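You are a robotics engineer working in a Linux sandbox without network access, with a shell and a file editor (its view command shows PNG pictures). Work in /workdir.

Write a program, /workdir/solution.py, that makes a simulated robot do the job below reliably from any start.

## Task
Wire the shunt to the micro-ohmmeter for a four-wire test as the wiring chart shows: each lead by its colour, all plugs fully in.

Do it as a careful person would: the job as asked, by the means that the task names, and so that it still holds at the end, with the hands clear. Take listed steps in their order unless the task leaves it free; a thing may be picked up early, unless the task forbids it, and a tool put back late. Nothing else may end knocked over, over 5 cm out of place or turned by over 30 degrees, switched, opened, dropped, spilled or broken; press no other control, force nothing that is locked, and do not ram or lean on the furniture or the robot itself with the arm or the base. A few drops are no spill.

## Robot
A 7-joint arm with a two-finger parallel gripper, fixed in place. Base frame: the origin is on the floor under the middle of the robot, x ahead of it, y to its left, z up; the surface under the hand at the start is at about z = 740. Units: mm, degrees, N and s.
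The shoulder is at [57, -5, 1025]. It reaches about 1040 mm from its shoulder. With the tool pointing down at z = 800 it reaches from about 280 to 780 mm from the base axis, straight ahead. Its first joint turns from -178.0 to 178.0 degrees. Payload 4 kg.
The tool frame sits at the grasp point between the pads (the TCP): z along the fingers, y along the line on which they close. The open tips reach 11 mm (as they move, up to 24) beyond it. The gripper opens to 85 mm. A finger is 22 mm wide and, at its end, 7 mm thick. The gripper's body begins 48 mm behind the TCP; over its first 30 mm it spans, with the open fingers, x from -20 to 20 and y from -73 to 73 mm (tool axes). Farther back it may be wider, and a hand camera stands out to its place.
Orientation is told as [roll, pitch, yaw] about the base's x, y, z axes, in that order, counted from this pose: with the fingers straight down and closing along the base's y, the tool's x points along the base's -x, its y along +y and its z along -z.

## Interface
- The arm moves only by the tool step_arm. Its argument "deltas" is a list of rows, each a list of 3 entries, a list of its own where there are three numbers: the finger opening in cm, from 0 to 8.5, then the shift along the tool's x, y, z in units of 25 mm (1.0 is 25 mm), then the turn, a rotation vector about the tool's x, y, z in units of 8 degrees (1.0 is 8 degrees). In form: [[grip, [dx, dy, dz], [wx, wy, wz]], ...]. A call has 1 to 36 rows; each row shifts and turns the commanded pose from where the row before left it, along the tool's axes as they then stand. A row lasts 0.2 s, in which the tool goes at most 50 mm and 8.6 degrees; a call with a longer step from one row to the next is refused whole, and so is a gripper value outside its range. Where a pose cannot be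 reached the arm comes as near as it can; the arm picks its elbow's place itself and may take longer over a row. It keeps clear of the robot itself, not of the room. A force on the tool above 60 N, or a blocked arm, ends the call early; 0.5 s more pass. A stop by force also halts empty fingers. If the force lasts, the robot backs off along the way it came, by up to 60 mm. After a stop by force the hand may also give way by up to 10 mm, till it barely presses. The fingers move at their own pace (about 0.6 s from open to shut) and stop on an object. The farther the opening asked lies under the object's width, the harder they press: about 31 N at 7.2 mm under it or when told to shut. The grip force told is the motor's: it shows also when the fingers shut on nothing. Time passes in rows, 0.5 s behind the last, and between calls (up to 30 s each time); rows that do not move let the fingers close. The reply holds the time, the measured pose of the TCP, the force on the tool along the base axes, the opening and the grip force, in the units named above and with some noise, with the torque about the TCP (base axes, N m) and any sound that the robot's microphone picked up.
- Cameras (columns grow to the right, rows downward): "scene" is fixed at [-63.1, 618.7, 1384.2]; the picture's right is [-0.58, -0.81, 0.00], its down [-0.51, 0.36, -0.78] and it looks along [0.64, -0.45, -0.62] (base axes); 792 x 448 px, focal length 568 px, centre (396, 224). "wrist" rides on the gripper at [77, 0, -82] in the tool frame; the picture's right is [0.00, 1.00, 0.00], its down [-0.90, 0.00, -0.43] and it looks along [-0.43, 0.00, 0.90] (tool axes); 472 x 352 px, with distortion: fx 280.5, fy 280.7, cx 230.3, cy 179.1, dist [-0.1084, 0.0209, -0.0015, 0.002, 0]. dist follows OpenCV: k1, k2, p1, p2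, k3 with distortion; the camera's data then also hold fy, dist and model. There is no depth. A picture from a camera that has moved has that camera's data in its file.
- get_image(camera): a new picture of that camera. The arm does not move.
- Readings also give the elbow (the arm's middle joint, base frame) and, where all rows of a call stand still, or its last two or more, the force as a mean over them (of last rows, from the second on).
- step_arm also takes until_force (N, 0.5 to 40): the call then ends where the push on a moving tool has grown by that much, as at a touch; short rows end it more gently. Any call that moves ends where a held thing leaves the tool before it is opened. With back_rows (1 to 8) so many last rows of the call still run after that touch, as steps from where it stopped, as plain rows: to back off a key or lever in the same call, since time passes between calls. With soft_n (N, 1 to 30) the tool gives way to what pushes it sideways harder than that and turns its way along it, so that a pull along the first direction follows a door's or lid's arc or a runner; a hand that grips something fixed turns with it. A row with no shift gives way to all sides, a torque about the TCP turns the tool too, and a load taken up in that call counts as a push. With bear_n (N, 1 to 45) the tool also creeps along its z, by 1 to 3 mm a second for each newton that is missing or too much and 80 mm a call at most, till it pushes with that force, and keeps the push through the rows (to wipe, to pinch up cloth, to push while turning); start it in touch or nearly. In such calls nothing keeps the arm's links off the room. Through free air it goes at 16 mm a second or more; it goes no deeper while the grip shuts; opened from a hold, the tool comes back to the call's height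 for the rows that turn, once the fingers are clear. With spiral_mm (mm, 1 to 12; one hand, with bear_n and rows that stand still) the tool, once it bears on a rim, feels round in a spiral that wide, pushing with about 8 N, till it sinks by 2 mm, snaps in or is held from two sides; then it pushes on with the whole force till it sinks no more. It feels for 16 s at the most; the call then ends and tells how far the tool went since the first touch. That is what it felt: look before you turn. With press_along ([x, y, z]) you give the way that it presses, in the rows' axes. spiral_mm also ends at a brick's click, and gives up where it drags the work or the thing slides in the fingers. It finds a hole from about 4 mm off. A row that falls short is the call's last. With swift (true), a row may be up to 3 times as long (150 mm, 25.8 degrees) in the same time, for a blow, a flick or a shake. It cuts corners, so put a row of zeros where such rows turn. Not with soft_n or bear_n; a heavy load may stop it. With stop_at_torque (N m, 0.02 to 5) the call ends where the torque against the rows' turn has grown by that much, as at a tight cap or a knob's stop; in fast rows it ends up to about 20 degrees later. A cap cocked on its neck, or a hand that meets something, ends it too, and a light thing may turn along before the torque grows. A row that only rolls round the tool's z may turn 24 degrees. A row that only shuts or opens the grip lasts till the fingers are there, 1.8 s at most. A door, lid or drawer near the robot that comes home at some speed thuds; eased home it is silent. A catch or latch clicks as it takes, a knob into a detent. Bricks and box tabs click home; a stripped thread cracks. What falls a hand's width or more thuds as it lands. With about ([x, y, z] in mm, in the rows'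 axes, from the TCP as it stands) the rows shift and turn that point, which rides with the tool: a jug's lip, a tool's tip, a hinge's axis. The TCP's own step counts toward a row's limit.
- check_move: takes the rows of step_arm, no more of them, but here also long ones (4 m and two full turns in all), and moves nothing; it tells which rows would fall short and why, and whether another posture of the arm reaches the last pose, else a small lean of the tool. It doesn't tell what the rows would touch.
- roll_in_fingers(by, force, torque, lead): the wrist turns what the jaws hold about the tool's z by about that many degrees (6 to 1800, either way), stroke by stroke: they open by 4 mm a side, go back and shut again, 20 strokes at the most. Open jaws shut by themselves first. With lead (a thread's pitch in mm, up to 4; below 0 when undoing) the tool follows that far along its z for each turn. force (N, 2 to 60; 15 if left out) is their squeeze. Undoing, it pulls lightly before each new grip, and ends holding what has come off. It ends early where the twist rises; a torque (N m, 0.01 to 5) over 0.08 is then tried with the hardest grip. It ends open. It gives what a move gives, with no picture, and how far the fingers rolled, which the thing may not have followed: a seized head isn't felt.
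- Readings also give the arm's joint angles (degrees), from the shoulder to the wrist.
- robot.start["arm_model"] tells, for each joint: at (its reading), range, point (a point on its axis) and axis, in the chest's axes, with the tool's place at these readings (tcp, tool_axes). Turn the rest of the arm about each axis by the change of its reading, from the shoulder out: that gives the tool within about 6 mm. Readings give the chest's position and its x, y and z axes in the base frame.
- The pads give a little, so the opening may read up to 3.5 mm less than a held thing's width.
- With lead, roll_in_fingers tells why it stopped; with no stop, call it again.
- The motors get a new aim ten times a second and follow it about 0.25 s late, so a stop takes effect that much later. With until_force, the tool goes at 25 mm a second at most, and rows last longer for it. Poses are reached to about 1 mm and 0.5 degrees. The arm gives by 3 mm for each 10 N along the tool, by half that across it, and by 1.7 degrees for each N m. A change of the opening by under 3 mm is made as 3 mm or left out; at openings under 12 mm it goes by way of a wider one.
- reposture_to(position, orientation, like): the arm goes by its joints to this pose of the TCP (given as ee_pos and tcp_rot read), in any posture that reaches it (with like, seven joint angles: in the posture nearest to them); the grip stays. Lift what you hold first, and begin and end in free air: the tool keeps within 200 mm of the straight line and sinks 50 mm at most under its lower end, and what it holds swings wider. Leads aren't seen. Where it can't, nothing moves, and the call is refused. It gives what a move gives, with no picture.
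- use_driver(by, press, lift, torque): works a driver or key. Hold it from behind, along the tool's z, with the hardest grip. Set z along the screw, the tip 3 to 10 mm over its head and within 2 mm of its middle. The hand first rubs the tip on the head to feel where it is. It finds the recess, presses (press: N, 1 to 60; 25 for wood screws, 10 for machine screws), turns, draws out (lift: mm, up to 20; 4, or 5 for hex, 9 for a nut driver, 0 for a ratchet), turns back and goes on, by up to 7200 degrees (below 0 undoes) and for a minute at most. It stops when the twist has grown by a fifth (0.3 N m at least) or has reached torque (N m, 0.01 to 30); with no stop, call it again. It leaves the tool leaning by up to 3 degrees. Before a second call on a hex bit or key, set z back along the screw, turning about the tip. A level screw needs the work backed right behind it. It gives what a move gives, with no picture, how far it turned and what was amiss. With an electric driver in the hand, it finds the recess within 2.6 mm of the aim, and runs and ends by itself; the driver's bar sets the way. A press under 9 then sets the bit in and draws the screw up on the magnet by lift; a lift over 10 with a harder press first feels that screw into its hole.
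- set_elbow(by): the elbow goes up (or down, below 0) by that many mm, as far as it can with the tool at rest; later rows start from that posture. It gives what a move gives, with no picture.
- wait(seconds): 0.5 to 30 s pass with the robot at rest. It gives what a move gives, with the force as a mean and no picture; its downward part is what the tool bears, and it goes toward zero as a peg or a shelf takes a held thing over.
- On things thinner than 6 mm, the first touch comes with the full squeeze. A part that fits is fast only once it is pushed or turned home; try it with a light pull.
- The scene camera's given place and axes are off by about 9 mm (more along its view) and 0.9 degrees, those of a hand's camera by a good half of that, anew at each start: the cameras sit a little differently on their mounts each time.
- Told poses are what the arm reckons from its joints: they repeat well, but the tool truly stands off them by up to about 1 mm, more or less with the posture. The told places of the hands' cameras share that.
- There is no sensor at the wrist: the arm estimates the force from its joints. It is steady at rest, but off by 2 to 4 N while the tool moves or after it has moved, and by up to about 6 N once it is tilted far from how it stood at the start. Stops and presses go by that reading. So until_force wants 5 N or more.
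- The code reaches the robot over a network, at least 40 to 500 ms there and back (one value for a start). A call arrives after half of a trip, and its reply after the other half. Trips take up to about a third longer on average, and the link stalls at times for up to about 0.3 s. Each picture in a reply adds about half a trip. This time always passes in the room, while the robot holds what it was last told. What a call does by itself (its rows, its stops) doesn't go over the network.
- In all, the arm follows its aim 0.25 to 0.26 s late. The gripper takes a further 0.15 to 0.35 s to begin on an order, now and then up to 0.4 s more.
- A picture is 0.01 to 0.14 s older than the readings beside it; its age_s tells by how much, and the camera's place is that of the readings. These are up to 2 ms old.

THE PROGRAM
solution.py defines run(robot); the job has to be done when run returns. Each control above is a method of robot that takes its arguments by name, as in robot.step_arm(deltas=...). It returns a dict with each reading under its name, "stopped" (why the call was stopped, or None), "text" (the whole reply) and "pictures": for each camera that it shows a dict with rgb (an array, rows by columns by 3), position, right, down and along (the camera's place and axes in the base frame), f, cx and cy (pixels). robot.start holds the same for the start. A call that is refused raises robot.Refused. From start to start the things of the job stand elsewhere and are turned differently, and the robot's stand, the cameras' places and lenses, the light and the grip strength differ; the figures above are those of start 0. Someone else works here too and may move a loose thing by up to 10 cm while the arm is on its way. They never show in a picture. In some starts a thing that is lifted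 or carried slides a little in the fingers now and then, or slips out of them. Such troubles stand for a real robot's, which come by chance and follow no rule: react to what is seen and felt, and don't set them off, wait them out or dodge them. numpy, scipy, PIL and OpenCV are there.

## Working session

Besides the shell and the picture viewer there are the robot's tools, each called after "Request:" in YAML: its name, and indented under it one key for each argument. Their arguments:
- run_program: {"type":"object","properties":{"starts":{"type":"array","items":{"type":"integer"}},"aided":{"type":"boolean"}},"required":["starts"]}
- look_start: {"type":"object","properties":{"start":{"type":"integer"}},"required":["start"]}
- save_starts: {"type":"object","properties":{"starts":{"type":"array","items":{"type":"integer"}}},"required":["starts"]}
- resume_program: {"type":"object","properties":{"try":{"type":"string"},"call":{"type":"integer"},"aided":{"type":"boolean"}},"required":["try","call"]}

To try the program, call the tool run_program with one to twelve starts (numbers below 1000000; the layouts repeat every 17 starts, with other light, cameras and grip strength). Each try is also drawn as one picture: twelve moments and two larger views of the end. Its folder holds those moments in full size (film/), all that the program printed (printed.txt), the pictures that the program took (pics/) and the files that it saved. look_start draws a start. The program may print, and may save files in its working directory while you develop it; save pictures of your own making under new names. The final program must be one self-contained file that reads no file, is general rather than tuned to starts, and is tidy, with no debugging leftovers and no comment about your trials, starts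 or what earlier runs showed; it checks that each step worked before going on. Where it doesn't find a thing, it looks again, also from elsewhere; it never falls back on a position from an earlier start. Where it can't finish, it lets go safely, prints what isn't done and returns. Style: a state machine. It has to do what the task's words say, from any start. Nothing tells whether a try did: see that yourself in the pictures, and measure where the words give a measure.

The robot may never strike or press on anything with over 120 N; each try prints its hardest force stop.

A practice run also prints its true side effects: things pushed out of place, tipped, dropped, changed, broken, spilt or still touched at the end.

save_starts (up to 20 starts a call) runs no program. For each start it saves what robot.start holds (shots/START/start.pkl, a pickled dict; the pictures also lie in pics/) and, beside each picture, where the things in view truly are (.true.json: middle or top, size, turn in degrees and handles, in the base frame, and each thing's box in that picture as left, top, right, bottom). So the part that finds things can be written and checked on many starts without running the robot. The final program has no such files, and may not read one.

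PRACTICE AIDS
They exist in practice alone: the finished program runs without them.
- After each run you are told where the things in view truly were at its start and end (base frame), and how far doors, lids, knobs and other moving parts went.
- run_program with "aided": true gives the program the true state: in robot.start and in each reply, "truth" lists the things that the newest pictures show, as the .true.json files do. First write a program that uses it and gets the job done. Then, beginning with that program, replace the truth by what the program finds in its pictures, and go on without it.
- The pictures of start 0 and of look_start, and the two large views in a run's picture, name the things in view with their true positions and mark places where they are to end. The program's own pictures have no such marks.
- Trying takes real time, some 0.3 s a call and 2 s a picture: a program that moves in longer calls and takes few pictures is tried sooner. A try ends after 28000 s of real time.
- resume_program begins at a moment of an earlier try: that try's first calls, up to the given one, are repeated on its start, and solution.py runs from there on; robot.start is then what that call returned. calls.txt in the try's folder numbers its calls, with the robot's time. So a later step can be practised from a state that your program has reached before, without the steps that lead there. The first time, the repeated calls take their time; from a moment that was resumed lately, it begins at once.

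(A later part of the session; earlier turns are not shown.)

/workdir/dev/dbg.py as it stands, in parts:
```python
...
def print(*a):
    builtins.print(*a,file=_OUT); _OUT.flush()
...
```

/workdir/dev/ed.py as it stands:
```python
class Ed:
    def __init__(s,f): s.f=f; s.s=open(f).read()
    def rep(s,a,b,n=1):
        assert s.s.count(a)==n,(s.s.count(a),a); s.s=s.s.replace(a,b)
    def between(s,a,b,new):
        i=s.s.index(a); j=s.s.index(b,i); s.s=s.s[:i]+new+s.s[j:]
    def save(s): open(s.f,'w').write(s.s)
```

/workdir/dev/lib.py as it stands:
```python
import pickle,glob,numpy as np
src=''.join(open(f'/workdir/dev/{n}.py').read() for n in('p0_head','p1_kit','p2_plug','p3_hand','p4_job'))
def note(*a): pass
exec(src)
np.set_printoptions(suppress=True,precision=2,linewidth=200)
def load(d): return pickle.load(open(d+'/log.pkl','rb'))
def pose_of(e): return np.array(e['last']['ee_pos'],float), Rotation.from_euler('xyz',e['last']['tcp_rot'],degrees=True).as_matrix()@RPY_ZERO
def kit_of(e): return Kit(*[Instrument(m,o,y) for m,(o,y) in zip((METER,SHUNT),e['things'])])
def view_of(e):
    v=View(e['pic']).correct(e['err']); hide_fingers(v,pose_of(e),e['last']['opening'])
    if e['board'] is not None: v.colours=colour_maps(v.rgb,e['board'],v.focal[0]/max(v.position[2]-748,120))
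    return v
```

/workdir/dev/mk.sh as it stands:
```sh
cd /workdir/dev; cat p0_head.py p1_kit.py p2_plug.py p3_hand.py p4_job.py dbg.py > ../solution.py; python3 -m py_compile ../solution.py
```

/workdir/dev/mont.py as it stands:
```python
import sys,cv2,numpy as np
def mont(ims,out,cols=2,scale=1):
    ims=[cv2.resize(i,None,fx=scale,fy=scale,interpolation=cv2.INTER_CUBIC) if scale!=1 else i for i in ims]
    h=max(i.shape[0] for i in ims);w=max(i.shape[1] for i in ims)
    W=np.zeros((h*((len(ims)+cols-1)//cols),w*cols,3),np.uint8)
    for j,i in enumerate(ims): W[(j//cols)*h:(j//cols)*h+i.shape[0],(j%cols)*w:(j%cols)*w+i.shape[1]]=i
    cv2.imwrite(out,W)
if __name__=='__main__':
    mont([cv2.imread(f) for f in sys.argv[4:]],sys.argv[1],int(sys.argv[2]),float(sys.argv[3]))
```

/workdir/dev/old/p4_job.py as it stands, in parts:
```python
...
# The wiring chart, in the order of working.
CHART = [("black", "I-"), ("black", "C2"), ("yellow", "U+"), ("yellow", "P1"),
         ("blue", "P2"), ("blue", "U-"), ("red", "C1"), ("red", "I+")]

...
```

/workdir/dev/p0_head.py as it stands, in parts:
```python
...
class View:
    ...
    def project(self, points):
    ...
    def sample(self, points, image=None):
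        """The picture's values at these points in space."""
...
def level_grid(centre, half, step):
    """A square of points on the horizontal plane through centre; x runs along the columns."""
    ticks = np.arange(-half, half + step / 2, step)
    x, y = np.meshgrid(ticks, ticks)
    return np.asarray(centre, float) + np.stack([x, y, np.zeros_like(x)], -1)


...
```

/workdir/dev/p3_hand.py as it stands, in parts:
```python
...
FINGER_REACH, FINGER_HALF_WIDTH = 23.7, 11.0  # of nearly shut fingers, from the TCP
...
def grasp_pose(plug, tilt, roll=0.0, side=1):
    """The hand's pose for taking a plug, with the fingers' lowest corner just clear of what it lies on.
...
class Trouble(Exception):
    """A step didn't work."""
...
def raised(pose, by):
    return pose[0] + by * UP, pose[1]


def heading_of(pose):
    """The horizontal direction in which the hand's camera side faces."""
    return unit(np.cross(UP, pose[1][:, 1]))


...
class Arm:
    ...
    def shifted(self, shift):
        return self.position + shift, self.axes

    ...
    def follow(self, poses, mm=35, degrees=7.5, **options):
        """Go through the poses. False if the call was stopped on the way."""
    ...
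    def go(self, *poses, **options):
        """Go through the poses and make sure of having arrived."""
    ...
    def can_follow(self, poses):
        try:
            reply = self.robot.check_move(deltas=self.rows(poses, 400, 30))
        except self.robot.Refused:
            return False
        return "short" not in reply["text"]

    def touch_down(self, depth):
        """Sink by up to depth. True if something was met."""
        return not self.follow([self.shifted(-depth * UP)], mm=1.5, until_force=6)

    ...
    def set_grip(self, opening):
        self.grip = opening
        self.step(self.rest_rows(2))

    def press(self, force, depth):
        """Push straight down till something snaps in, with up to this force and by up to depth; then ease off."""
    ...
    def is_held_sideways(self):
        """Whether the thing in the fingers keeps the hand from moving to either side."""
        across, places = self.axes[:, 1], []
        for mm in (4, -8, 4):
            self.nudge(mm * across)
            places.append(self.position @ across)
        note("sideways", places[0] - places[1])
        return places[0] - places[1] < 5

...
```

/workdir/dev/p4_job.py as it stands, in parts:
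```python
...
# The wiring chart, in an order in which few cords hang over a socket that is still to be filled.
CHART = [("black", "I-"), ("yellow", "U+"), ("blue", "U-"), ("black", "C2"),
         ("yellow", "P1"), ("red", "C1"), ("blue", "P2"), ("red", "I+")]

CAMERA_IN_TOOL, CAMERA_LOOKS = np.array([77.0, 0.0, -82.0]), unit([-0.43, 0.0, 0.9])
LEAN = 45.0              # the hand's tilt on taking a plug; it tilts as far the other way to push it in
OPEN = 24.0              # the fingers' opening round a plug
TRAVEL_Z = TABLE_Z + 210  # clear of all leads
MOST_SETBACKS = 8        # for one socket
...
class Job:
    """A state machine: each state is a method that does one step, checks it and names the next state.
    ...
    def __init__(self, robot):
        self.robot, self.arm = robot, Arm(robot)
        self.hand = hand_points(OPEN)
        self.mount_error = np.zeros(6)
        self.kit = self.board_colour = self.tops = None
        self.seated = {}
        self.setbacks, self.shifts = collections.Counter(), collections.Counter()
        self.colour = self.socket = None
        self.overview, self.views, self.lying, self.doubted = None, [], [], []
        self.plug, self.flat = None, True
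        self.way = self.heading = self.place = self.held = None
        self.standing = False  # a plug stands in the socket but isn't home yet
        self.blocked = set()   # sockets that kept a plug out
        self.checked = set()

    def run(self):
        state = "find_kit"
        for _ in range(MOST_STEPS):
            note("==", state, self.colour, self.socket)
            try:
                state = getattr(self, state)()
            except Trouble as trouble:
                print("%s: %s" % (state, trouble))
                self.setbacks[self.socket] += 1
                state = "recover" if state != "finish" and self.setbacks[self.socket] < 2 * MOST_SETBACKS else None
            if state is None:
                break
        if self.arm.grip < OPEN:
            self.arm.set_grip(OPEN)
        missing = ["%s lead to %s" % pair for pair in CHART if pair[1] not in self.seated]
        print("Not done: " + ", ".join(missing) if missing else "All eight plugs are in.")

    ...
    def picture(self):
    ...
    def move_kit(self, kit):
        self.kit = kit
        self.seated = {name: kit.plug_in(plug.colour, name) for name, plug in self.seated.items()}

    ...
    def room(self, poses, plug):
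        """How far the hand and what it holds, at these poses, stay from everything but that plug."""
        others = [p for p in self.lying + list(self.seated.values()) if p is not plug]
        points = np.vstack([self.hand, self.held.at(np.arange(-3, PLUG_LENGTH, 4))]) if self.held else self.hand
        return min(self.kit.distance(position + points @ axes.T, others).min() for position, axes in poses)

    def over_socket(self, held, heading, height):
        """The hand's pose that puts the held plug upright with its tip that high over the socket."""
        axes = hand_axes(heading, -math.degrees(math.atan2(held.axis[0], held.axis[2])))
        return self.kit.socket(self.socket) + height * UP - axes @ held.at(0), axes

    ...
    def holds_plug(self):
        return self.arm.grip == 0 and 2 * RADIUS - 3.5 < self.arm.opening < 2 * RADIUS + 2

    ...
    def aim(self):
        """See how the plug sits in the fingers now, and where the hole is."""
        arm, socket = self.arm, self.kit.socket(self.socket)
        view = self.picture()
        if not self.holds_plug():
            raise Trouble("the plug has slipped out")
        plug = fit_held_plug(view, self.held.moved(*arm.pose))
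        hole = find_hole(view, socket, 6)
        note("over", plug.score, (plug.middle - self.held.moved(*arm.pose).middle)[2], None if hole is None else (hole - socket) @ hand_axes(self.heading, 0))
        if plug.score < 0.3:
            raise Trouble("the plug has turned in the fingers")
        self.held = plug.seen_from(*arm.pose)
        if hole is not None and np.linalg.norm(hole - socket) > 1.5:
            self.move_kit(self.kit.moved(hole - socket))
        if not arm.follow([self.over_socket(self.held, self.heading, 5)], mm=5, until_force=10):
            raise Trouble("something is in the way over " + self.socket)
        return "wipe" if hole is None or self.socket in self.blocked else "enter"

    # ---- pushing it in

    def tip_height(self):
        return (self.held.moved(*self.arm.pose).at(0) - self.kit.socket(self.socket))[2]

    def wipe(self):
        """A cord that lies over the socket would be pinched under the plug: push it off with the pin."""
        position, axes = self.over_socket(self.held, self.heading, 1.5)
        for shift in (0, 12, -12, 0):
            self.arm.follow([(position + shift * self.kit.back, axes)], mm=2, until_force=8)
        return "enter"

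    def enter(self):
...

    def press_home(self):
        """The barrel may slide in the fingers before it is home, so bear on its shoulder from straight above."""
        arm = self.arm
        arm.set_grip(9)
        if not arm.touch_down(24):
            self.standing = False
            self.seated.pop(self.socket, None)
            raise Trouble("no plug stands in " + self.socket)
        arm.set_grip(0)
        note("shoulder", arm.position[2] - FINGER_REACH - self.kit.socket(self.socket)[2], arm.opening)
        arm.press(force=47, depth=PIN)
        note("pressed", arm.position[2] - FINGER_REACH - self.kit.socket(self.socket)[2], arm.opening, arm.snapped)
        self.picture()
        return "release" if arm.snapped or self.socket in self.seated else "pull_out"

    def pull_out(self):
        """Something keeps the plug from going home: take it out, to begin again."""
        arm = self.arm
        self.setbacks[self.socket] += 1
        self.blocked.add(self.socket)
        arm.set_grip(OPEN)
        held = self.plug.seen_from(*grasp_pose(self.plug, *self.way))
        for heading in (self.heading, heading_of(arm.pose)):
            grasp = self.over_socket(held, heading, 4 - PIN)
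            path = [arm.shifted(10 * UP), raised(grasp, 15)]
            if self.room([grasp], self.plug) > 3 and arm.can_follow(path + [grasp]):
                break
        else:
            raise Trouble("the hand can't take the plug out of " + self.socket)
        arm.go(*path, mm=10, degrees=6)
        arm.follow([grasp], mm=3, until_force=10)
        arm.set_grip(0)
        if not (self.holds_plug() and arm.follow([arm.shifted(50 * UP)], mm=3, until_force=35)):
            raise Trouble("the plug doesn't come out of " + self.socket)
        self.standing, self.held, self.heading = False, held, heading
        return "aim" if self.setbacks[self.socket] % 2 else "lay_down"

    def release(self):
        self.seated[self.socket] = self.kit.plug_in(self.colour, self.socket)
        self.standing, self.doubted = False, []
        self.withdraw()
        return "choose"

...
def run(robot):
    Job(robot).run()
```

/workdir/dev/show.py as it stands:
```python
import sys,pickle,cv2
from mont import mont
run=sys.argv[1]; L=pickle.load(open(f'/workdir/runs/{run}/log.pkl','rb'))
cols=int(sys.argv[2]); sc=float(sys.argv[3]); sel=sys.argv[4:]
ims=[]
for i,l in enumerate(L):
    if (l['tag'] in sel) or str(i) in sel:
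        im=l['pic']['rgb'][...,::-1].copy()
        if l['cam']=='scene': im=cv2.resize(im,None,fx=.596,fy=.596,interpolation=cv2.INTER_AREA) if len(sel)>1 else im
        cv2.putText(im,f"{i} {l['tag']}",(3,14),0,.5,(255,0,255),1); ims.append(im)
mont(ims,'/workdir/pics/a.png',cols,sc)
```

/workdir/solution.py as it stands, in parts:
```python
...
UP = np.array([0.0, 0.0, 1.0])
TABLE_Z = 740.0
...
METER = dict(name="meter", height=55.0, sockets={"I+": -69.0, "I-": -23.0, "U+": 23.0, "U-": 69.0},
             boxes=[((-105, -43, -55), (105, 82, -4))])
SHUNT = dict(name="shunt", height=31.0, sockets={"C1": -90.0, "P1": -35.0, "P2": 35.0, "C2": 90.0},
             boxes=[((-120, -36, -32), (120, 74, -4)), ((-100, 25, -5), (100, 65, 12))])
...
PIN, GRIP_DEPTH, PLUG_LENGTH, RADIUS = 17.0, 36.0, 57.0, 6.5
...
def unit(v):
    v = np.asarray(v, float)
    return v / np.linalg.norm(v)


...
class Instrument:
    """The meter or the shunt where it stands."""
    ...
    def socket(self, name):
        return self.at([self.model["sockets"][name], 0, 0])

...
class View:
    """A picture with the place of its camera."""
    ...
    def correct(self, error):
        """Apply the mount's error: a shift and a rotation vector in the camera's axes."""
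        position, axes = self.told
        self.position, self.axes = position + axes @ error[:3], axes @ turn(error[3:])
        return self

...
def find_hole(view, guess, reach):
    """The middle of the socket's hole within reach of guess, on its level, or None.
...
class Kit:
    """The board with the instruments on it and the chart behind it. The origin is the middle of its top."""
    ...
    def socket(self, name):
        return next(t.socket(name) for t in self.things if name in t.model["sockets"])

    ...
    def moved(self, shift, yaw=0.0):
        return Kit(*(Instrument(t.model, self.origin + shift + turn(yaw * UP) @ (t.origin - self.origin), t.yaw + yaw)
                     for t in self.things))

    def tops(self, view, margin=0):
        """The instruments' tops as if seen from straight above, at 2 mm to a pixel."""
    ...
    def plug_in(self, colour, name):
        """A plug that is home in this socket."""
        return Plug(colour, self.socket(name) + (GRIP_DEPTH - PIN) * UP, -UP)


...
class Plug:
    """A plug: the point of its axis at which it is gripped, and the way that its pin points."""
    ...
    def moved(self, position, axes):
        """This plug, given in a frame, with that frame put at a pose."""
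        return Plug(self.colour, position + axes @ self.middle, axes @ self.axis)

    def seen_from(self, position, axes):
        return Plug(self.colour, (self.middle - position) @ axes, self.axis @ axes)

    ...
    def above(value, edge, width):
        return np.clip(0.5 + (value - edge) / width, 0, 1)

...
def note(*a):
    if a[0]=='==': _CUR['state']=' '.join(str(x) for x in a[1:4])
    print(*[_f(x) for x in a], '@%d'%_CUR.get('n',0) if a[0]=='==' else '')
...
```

```bash
cd /workdir/dev; python3 - <<'E'
from ed import Ed
e=Ed('p4_job.py')
e.between('CHART = [','\n\nCAMERA_IN_TOOL','''CHART = [("black", "I-"), ("black", "C2"), ("yellow", "U+"), ("yellow", "P1"),
         ("blue", "P2"), ("red", "C1"), ("blue", "U-"), ("red", "I+")]''')
e.rep('''TRAVEL_Z = TABLE_Z''','''SHOULDER = 31.0          # the height over the socket at which the fingertips bear on a plug that is home
TRAVEL_Z = TABLE_Z''')
e.between('    def press_home(self):','    def release(self):','''    def press_home(self):
        """The barrel may slide in the fingers before it is home, so bear on its shoulder from straight above."""
        arm = self.arm
        self.seated.pop(self.socket, None)
        arm.set_grip(9)
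        self.standing = arm.touch_down(24)
        if not self.standing:
            raise Trouble("no plug stands in " + self.socket)
        arm.set_grip(0)
        note("shoulder", self.fingertip_height(), arm.opening)
        arm.snapped = False
        arm.press(force=47, depth=PIN)
        note("pressed", self.fingertip_height(), arm.opening, arm.snapped)
        self.picture()
        return "release" if self.fingertip_height() < SHOULDER + 1.8 else "pull_out"

    def fingertip_height(self):
        return (self.arm.position + FINGER_REACH * self.arm.axes[:, 2] - self.kit.socket(self.socket))[2]

    def pull_out(self):
        """Something keeps the plug from going home: take it out, to begin again."""
        arm, kit = self.arm, self.kit
        self.setbacks[self.socket] += 1
        self.blocked.add(self.socket)
        arm.set_grip(OPEN)
        flat = Plug(self.colour, kit.origin, kit.right)
        held = flat.seen_from(*grasp_pose(flat, LEAN))
        for heading in (heading_of(arm.pose), unit(kit.right - kit.back), unit(-kit.right - kit.back)):
            grasp = self.over_socket(held, heading, self.fingertip_height() - SHOULDER - PIN)
            path = [arm.shifted(10 * UP), raised(grasp, 15)]
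            if self.room([grasp], self.plug) > 3 and arm.can_follow(path + [grasp]):
                break
        else:
            raise Trouble("the hand can't take the plug out of " + self.socket)
        arm.go(*path, mm=10, degrees=6)
        arm.follow([grasp], mm=3, until_force=10)
        arm.set_grip(0)
        if not (self.holds_plug() and arm.follow([arm.shifted(55 * UP)], mm=3, until_force=35)):
            raise Trouble("the plug doesn't come out of " + self.socket)
        self.standing, self.held, self.heading = False, held, heading
        return "aim" if self.setbacks[self.socket] % 2 else "lay_down"

''')
e.save()
e=Ed('p3_hand.py'); e.rep("return places[0] - places[1] < 5","return places[0] - places[1] < 2.5"); e.save()
E
cat > res.py <<'E'

def _resume(robot,run,idx,state,seated,**more):
    L=pickle.load(open('/workdir/runs/%s/log.pkl'%run,'rb')); e=L[idx]
    s=pickle.load(open('/workdir/shots/%d/start.pkl'%(int(run.split('start')[1])%17),'rb'))
    for k in('arm_model','chest position'): robot.start.setdefault(k,s[k])
    j=Job(robot); j.mount_error=e['err']; j.board_colour=e['board']
    j.kit=Kit(*[Instrument(m,o,y) for m,(o,y) in zip((METER,SHUNT),e['things'])])
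    o=[x for x in L if x['tag'].startswith(('check_kit','find_plug'))][0]; j.tops=j.kit.tops(View(o['pic']).correct(j.mount_error))
    j.colour,j.socket=e['tag'].split()[1:3]
    j.seated={n:j.kit.plug_in(c,n) for c,n in CHART if n in seated}
    if e['plug']: j.plug=Plug(j.colour,*e['plug']); j.place=grasp_pose(j.plug,LEAN); j.way=(LEAN,0,1)
    if e['held']: j.held=Plug(j.colour,*e['held']); j.arm.grip=0; j.heading=heading_of(j.arm.pose)
    j.__dict__.update(more)
    return j
E
sed -i 's/    def run(self):\n        state = "find_kit"//' p4_job.py; python3 - <<'E'
from ed import Ed
e=Ed('/workdir/dev/p4_job.py'); e.rep('''    def run(self):
        state = "find_kit"
''','''    def run(self, state="find_kit"):
'''); e.save()
E
sh mk.sh; cat res.py >> ../solution.py; cat >> ../solution.py <<'E'
def _run(robot):
    j=_resume(robot,'018_start25',70,'aim',['I-','C2','U+','P1','P2','C1'])
    Job.choose=lambda s:None
    j.run('aim')
E
grep -n "== carry blue U-" /workdir/runs/018_start25/trace.txt; sed -n '324,329p' /workdir/runs/018_start25/calls.txt
```

```text
202:== carry blue U- @326
324 481.6 s step_arm
325 483.1 s step_arm
326 483.2 s get_image
327 489.6 s step_arm
328 489.7 s get_image
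329 491.9 s step_arm
```

Request:
resume_program:
  try: "018_start25"
  call: 327
  aided: true

```text
start 25: the program ran to its end; ended at 562 s after 46 calls; force stops 0; side effects: none; picture: runs/020_start25/film.png
truly, at the start (base frame, mm): red test lead middle [588.0, 153.0, 750.0]; red banana plug middle [460.0, 258.0, 754.0], turned 44.0 degrees; red banana plug middle [489.0, 286.0, 754.0], turned -136.0 degrees; black test lead middle [347.0, 519.0, 750.0]; black banana plug middle [446.0, 387.0, 754.0], turned -136.0 degrees; black banana plug middle [475.0, 415.0, 754.0], turned 44.0 degrees; yellow test lead middle [289.0, 464.0, 750.0]; yellow banana plug middle [389.0, 332.0, 754.0], turned -141.0 degrees; yellow banana plug middle [418.0, 360.0, 754.0], turned -137.0 degrees; blue test lead middle [646.0, 209.0, 750.0]; blue banana plug middle [518.0, 313.0, 754.0], turned -136.0 degrees; blue banana plug middle [547.0, 341.0, 754.0], turned -137.0 degrees
truly, at the end (base frame, mm): red test lead middle [653.0, 278.0, 782.0]; red banana plug middle [602.0, 389.0, 791.0], turned -11.0 degrees; red banana plug middle [484.0, 276.0, 755.0], turned 98.0 degrees; black test lead middle [575.0, 424.0, 819.0]; black banana plug middle [452.0, 541.0, 815.0], turned -90.0 degrees; black banana plug middle [727.0, 259.0, 791.0], turned -79.0 degrees; yellow test lead middle [504.0, 418.0, 804.0]; yellow banana plug middle [484.0, 508.0, 815.0], turned -87.0 degrees; yellow banana plug middle [640.0, 350.0, 791.0], turned -79.0 degrees; blue test lead middle [644.0, 304.0, 798.0]; blue banana plug middle [689.0, 299.0, 791.0], turned 3.0 degrees; blue banana plug middle [547.0, 345.0, 759.0], turned 117.0 degrees; mounted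 shunt middle [679.0, 338.0, 770.0], turned -46.0 degrees; shunt kit board middle [515.0, 382.0, 744.0], turned -46.0 degrees; micro-ohmmeter middle [484.0, 540.0, 775.0], turned -46.0 degrees; wiring chart middle [732.0, 556.0, 873.0], turned -45.0 degrees
6 {'U-': 1}
```

```bash
cd /workdir/dev; cut -c1-150 /workdir/runs/020_start25/trace.txt; python3 show.py 020_start25 4 .9 0 1 2 3
```

```text
== aim blue U- @0
   pic 0 true-believed [1.18, 0.4, -0.22] tilt 1
over 0.76 -1.04 [-0.22, -3.74, 0.0] 
== enter blue U- @2
   pic 1 true-believed [1.02, 0.16, -1.59] tilt 5
near 0.74 
entry -0.61 0 0 [-0.2, 2.4, 1.0] False 
entry -1.09 2 0 [1.3, 3.0, 1.5] False 
entry 1.29 -2 0 [-0.6, 2.2, 3.4] False 
entry -1.09 1 1.5 [0.2, 2.4, 1.0] False 
entry -1.29 1 -1.5 [-0.1, 2.0, 2.4] False 
entry -7.35 4 0 [-0.1, 1.1, 0.9] False 
== push blue U- @20
push -20.72 [1.5, 1.0, 2.8] False 
   pic 2 true-believed [-0.91, 0.18, -7.65] tilt 55
sideways 3.03 
push: the pin isn't in U-
== recover blue U- @37
== lay_down blue U- @37
   pic 3 true-believed [-1.56, -0.2, -6.12] tilt 144
== choose blue U- @46
Not done: blue lead to U-, red lead to I+
```

View /workdir/pics/a.png

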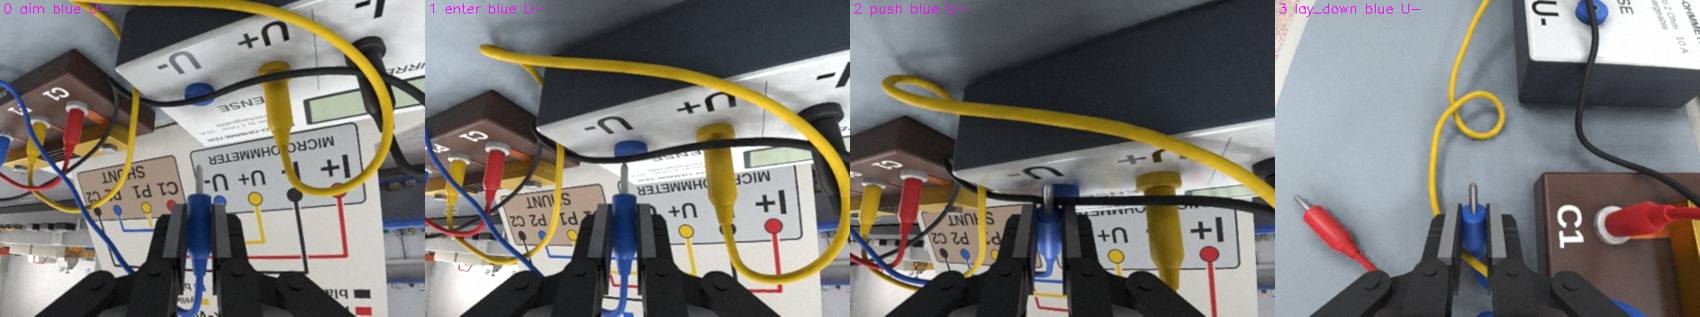

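```bash
cd /workdir/dev; python3 - <<'E'
from ed import Ed
e=Ed('p4_job.py')
e.rep('''        if hole is not None and np.linalg.norm(hole - socket) > 1.5:
            self.move_kit(self.kit.moved(hole - socket))
''','''        in_view = hole is not None and (self.kit_was_moved or np.linalg.norm(hole - socket) < 1.5)
        if in_view and self.kit_was_moved:
            self.move_kit(self.kit.moved(hole - socket))
''')
e.rep('''return "wipe" if hole is None or self.socket in self.blocked else "enter"''','''return "enter" if in_view and self.socket not in self.blocked else "wipe"''')
e.rep('''        self.kit = kit
        self.seated = {name''','''        self.kit, self.kit_was_moved = kit, True
        self.seated = {name''')
e.rep('''        self.seated = {}
''','''        self.kit_was_moved = False
        self.seated = {}
''')
e.rep('''mm=2, until_force=8)
''','''mm=2, until_force=8)
            note("wipe", self.arm.stopped, self.picture() and None)
''')
e.save()
E
sh mk.sh; cat res.py >> ../solution.py; cat >> ../solution.py <<'E'
def _run(robot):
    j=_resume(robot,'018_start25',70,'aim',['I-','C2','U+','P1','P2','C1'])
    Job.choose=lambda s:None
    j.run('aim')
E
```

```text
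(no output)
```

Request:
resume_program:
  try: "018_start25"
  call: 327
  aided: true

```text
start 25: the program ran to its end; ended at 522 s after 26 calls; force stops 0; side effects: none; picture: runs/021_start25/film.png
truly, at the start (base frame, mm): red test lead middle [588.0, 153.0, 750.0]; red banana plug middle [460.0, 258.0, 754.0], turned 44.0 degrees; red banana plug middle [489.0, 286.0, 754.0], turned -136.0 degrees; black test lead middle [347.0, 519.0, 750.0]; black banana plug middle [446.0, 387.0, 754.0], turned -136.0 degrees; black banana plug middle [475.0, 415.0, 754.0], turned 44.0 degrees; yellow test lead middle [289.0, 464.0, 750.0]; yellow banana plug middle [389.0, 332.0, 754.0], turned -141.0 degrees; yellow banana plug middle [418.0, 360.0, 754.0], turned -137.0 degrees; blue test lead middle [646.0, 209.0, 750.0]; blue banana plug middle [518.0, 313.0, 754.0], turned -136.0 degrees; blue banana plug middle [547.0, 341.0, 754.0], turned -137.0 degrees
truly, at the end (base frame, mm): red test lead middle [653.0, 281.0, 787.0]; red banana plug middle [602.0, 389.0, 791.0], turned -10.0 degrees; red banana plug middle [485.0, 275.0, 755.0], turned 100.0 degrees; black test lead middle [573.0, 422.0, 819.0]; black banana plug middle [452.0, 541.0, 815.0], turned -91.0 degrees; black banana plug middle [727.0, 259.0, 791.0], turned -79.0 degrees; yellow test lead middle [521.0, 442.0, 818.0]; yellow banana plug middle [484.0, 507.0, 815.0], turned -88.0 degrees; yellow banana plug middle [640.0, 349.0, 791.0], turned -80.0 degrees; blue test lead middle [630.0, 335.0, 814.0]; blue banana plug middle [689.0, 299.0, 791.0], turned 4.0 degrees; blue banana plug middle [516.0, 474.0, 815.0], turned 9.0 degrees; micro-ohmmeter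 middle [485.0, 540.0, 775.0], turned -46.0 degrees; shunt kit board middle [515.0, 382.0, 744.0], turned -46.0 degrees; wiring chart middle [732.0, 556.0, 873.0], turned -45.0 degrees; mounted shunt middle [679.0, 338.0, 770.0], turned -46.0 degrees
7 {}
```

```bash
cd /workdir/dev; cut -c1-150 /workdir/runs/021_start25/trace.txt; cat > zoom.py <<'E'
from lib import *
from mont import mont
import sys
L=load('/workdir/runs/'+sys.argv[1]); ims=[]
for i in map(int,sys.argv[3:]):
    if i>=len(L): break
    e=L[i]; v=View(e['pic']).correct(e['err']); px=v.project(kit_of(e).socket(sys.argv[2]))
    im=cv2.getRectSubPix(np.ascontiguousarray(e['pic']['rgb'][...,::-1]),(170,120),tuple(map(float,px+[15,15])))[::-1,::-1]
    im=cv2.resize(im,None,fx=2,fy=2); cv2.putText(im,'%d %s'%(i,e['tag']),(3,14),0,.5,(255,0,255),1); ims.append(im)
mont(ims,'/workdir/pics/a.png',4,1)
E
python3 zoom.py 021_start25 U- 0 1 2 3 4 5 6 7 8 9 10 11 12 13 14 15
```

```text
== aim blue U- @0
   pic 0 true-believed [1.18, 0.4, -0.22] tilt 1
over 0.76 -1.03 [2.2, 2.02, 0.0] 
== wipe blue U- @2
   pic 1 true-believed [0.57, -0.7, -0.5] tilt 1
wipe None None 
   pic 2 true-believed [0.77, -0.33, -0.56] tilt 3
wipe None None 
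   pic 3 true-believed [0.42, 0.27, -1.21] tilt 3
wipe None None 
   pic 4 true-believed [0.48, 0.23, -0.74] tilt 2
wipe None None 
== enter blue U- @10
   pic 5 true-believed [0.48, 0.23, -0.74] tilt 2
near 0.76 
entry -6.21 0 0 [0.8, 3.3, 2.5] False 
== push blue U- @13
    step_arm ['heard: snap']
push -17.71 [1.3, 3.2, 3.7] True 
   pic 6 true-believed [0.21, -0.32, -1.7] tilt 1
== release blue U- @23
== choose blue U- @26
Not done: red lead to I+
```

View /workdir/pics/a.png

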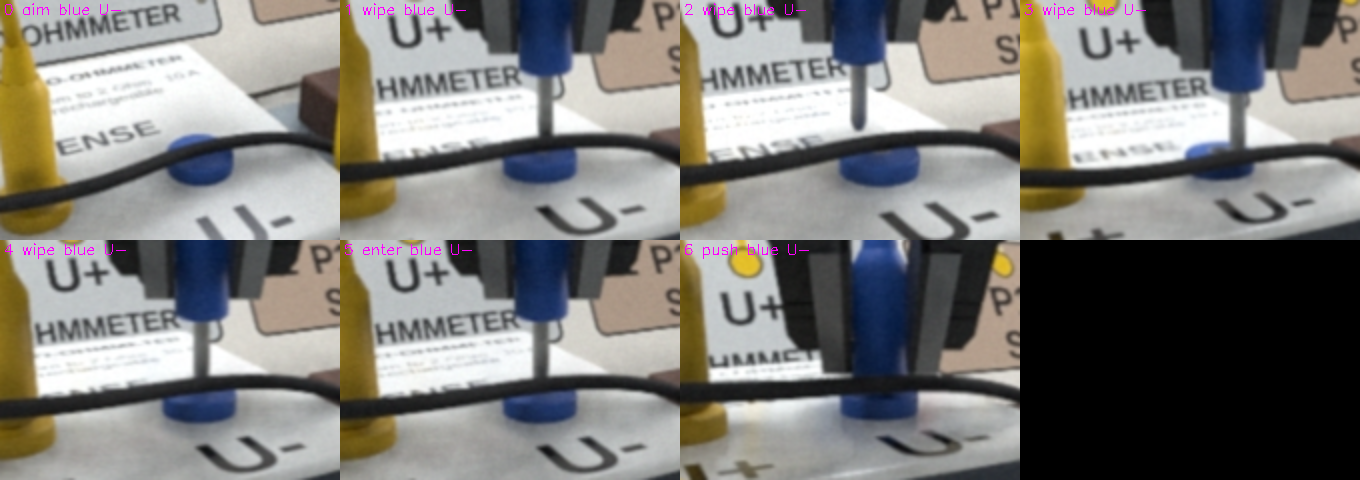

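```bash
cd /workdir/dev; cat > e11.py <<'E'
from lib import *
import sys
o={}
for d in sorted(sum((glob.glob('/workdir/runs/%s*'%a) for a in sys.argv[1:]),[])):
    for e in load(d):
        if e['tag'].startswith(('aim','carry')) and e['held']:
            col,n=e['tag'].split()[1:3]; v=view_of(e); pts=level_grid(kit_of(e).socket(n),6,1)
            o.setdefault(n,[]).append(max(v.sample(pts,m).mean() for c,m in v.colours.items() if c!=col))
for n,v in o.items(): print(n,np.round(np.sort(v)*100).astype(int))
E
python3 e11.py 014 018
```

```text
I- [0 0 0 0 0 0 0 0 0 0 0 0 0 0 0 0 0]
C2 [0 0 0 0 0 0 0 0 0 0 0 0 0 0 0 0 0]
U+ [ 0  1  3  3  3  5  6  6  9 10 10 11 11 13 13 13 25]
P1 [ 0  0  2  3  3  3  3  4  4  5  5  6  6  7  7  7 10]
P2 [ 6  7  7  8  8  9  9  9  9 10 10 11 11 11 11 11]
C1 [ 8  8  9  9  9 10 10 10 10 11 11 11 11 12 12 12 13]
U- [12 17 27 30 32 35 36 37 40 45 46 47 48 48 50]
I+ [ 4  7  7  7  9  9  9  9  9 10 10 10 10 10 11]
```

```bash
cd /workdir/dev; python3 - <<'E'
from ed import Ed
e=Ed('p4_job.py')
e.between('''        hole = find_hole(view, socket, 6)''','''    # ---- pushing it in''','''        covered = any(view.sample(level_grid(socket, 6, 1), values).mean() > 0.15
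                      for colour, values in view.colours.items() if colour != self.colour)
        note("over", plug.score, (plug.middle - self.held.moved(*arm.pose).middle)[2], covered)
        if plug.score < 0.3:
            raise Trouble("the plug has turned in the fingers")
        self.held = plug.seen_from(*arm.pose)
        hole = find_hole(view, socket, 6) if self.kit_was_moved and not covered else None
        if hole is not None:
            self.move_kit(self.kit.moved(hole - socket))
        if not arm.follow([self.over_socket(self.held, self.heading, 5)], mm=5, until_force=10):
            raise Trouble("something is in the way over " + self.socket)
        return "wipe" if covered or self.socket in self.blocked else "enter"

''')
e.rep('''            note("wipe", self.arm.stopped, self.picture() and None)
''','')
e.save()
E
sh mk.sh; cat res.py >> ../solution.py; cat >> ../solution.py <<'E'
def _run(robot):
    j=_resume(robot,'018_start25',73,'aim',['I-','C2','U+','P1','P2','C1'],standing=True)
    j.arm.grip=0; j.heading=heading_of(j.arm.pose)
    Job.choose=lambda s:None
    j.run('pull_out')
E
```

```text
(no output)
```

Request:
resume_program:
  try: "018_start25"
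  call: 370
  aided: true

```text
start 25: the program ran to its end; ended at 586 s after 28 calls; force stops 0; side effects: none; picture: runs/022_start25/film.png
truly, at the start (base frame, mm): red test lead middle [588.0, 153.0, 750.0]; red banana plug middle [460.0, 258.0, 754.0], turned 44.0 degrees; red banana plug middle [489.0, 286.0, 754.0], turned -136.0 degrees; black test lead middle [347.0, 519.0, 750.0]; black banana plug middle [446.0, 387.0, 754.0], turned -136.0 degrees; black banana plug middle [475.0, 415.0, 754.0], turned 44.0 degrees; yellow test lead middle [289.0, 464.0, 750.0]; yellow banana plug middle [389.0, 332.0, 754.0], turned -141.0 degrees; yellow banana plug middle [418.0, 360.0, 754.0], turned -137.0 degrees; blue test lead middle [646.0, 209.0, 750.0]; blue banana plug middle [518.0, 313.0, 754.0], turned -136.0 degrees; blue banana plug middle [547.0, 341.0, 754.0], turned -137.0 degrees
truly, at the end (base frame, mm): red test lead middle [653.0, 282.0, 787.0]; red banana plug middle [602.0, 389.0, 791.0], turned -11.0 degrees; red banana plug middle [485.0, 276.0, 755.0], turned 100.0 degrees; black test lead middle [573.0, 422.0, 819.0]; black banana plug middle [452.0, 541.0, 815.0], turned -90.0 degrees; black banana plug middle [727.0, 259.0, 791.0], turned -79.0 degrees; yellow test lead middle [521.0, 442.0, 817.0]; yellow banana plug middle [484.0, 508.0, 815.0], turned -87.0 degrees; yellow banana plug middle [640.0, 350.0, 791.0], turned -79.0 degrees; blue test lead middle [614.0, 346.0, 812.0]; blue banana plug middle [689.0, 299.0, 791.0], turned 3.0 degrees; blue banana plug middle [516.0, 474.0, 815.0], turned 9.0 degrees; micro-ohmmeter middle [485.0, 540.0, 775.0], turned -46.0 degrees; shunt kit board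 middle [515.0, 382.0, 744.0], turned -46.0 degrees; wiring chart middle [732.0, 556.0, 873.0], turned -45.0 degrees; mounted shunt middle [679.0, 338.0, 770.0], turned -46.0 degrees
7 {'U-': 1}
```

```bash
cd /workdir/dev; cut -c1-150 /workdir/runs/022_start25/trace.txt
```

```text
== pull_out blue U- @0
== aim blue U- @7
   pic 0 true-believed [1.13, 0.17, -0.02] tilt 1
over 0.76 -0.6 True 
== wipe blue U- @9
== enter blue U- @13
   pic 1 true-believed [0.36, 0.07, -0.94] tilt 1
near 0.75 
entry -8.17 0 0 [1.6, 3.7, -0.1] False 
== push blue U- @16
    step_arm ['heard: snap']
push -17.03 [-0.2, 3.0, -0.3] True 
   pic 2 true-believed [0.49, -0.17, -1.02] tilt 0
== release blue U- @25
== choose blue U- @28
Not done: red lead to I+
```

```bash
cd /workdir/dev; sh mk.sh; cp p4_job.py old/p4_job_v4.py
```

```text
(no output)
```

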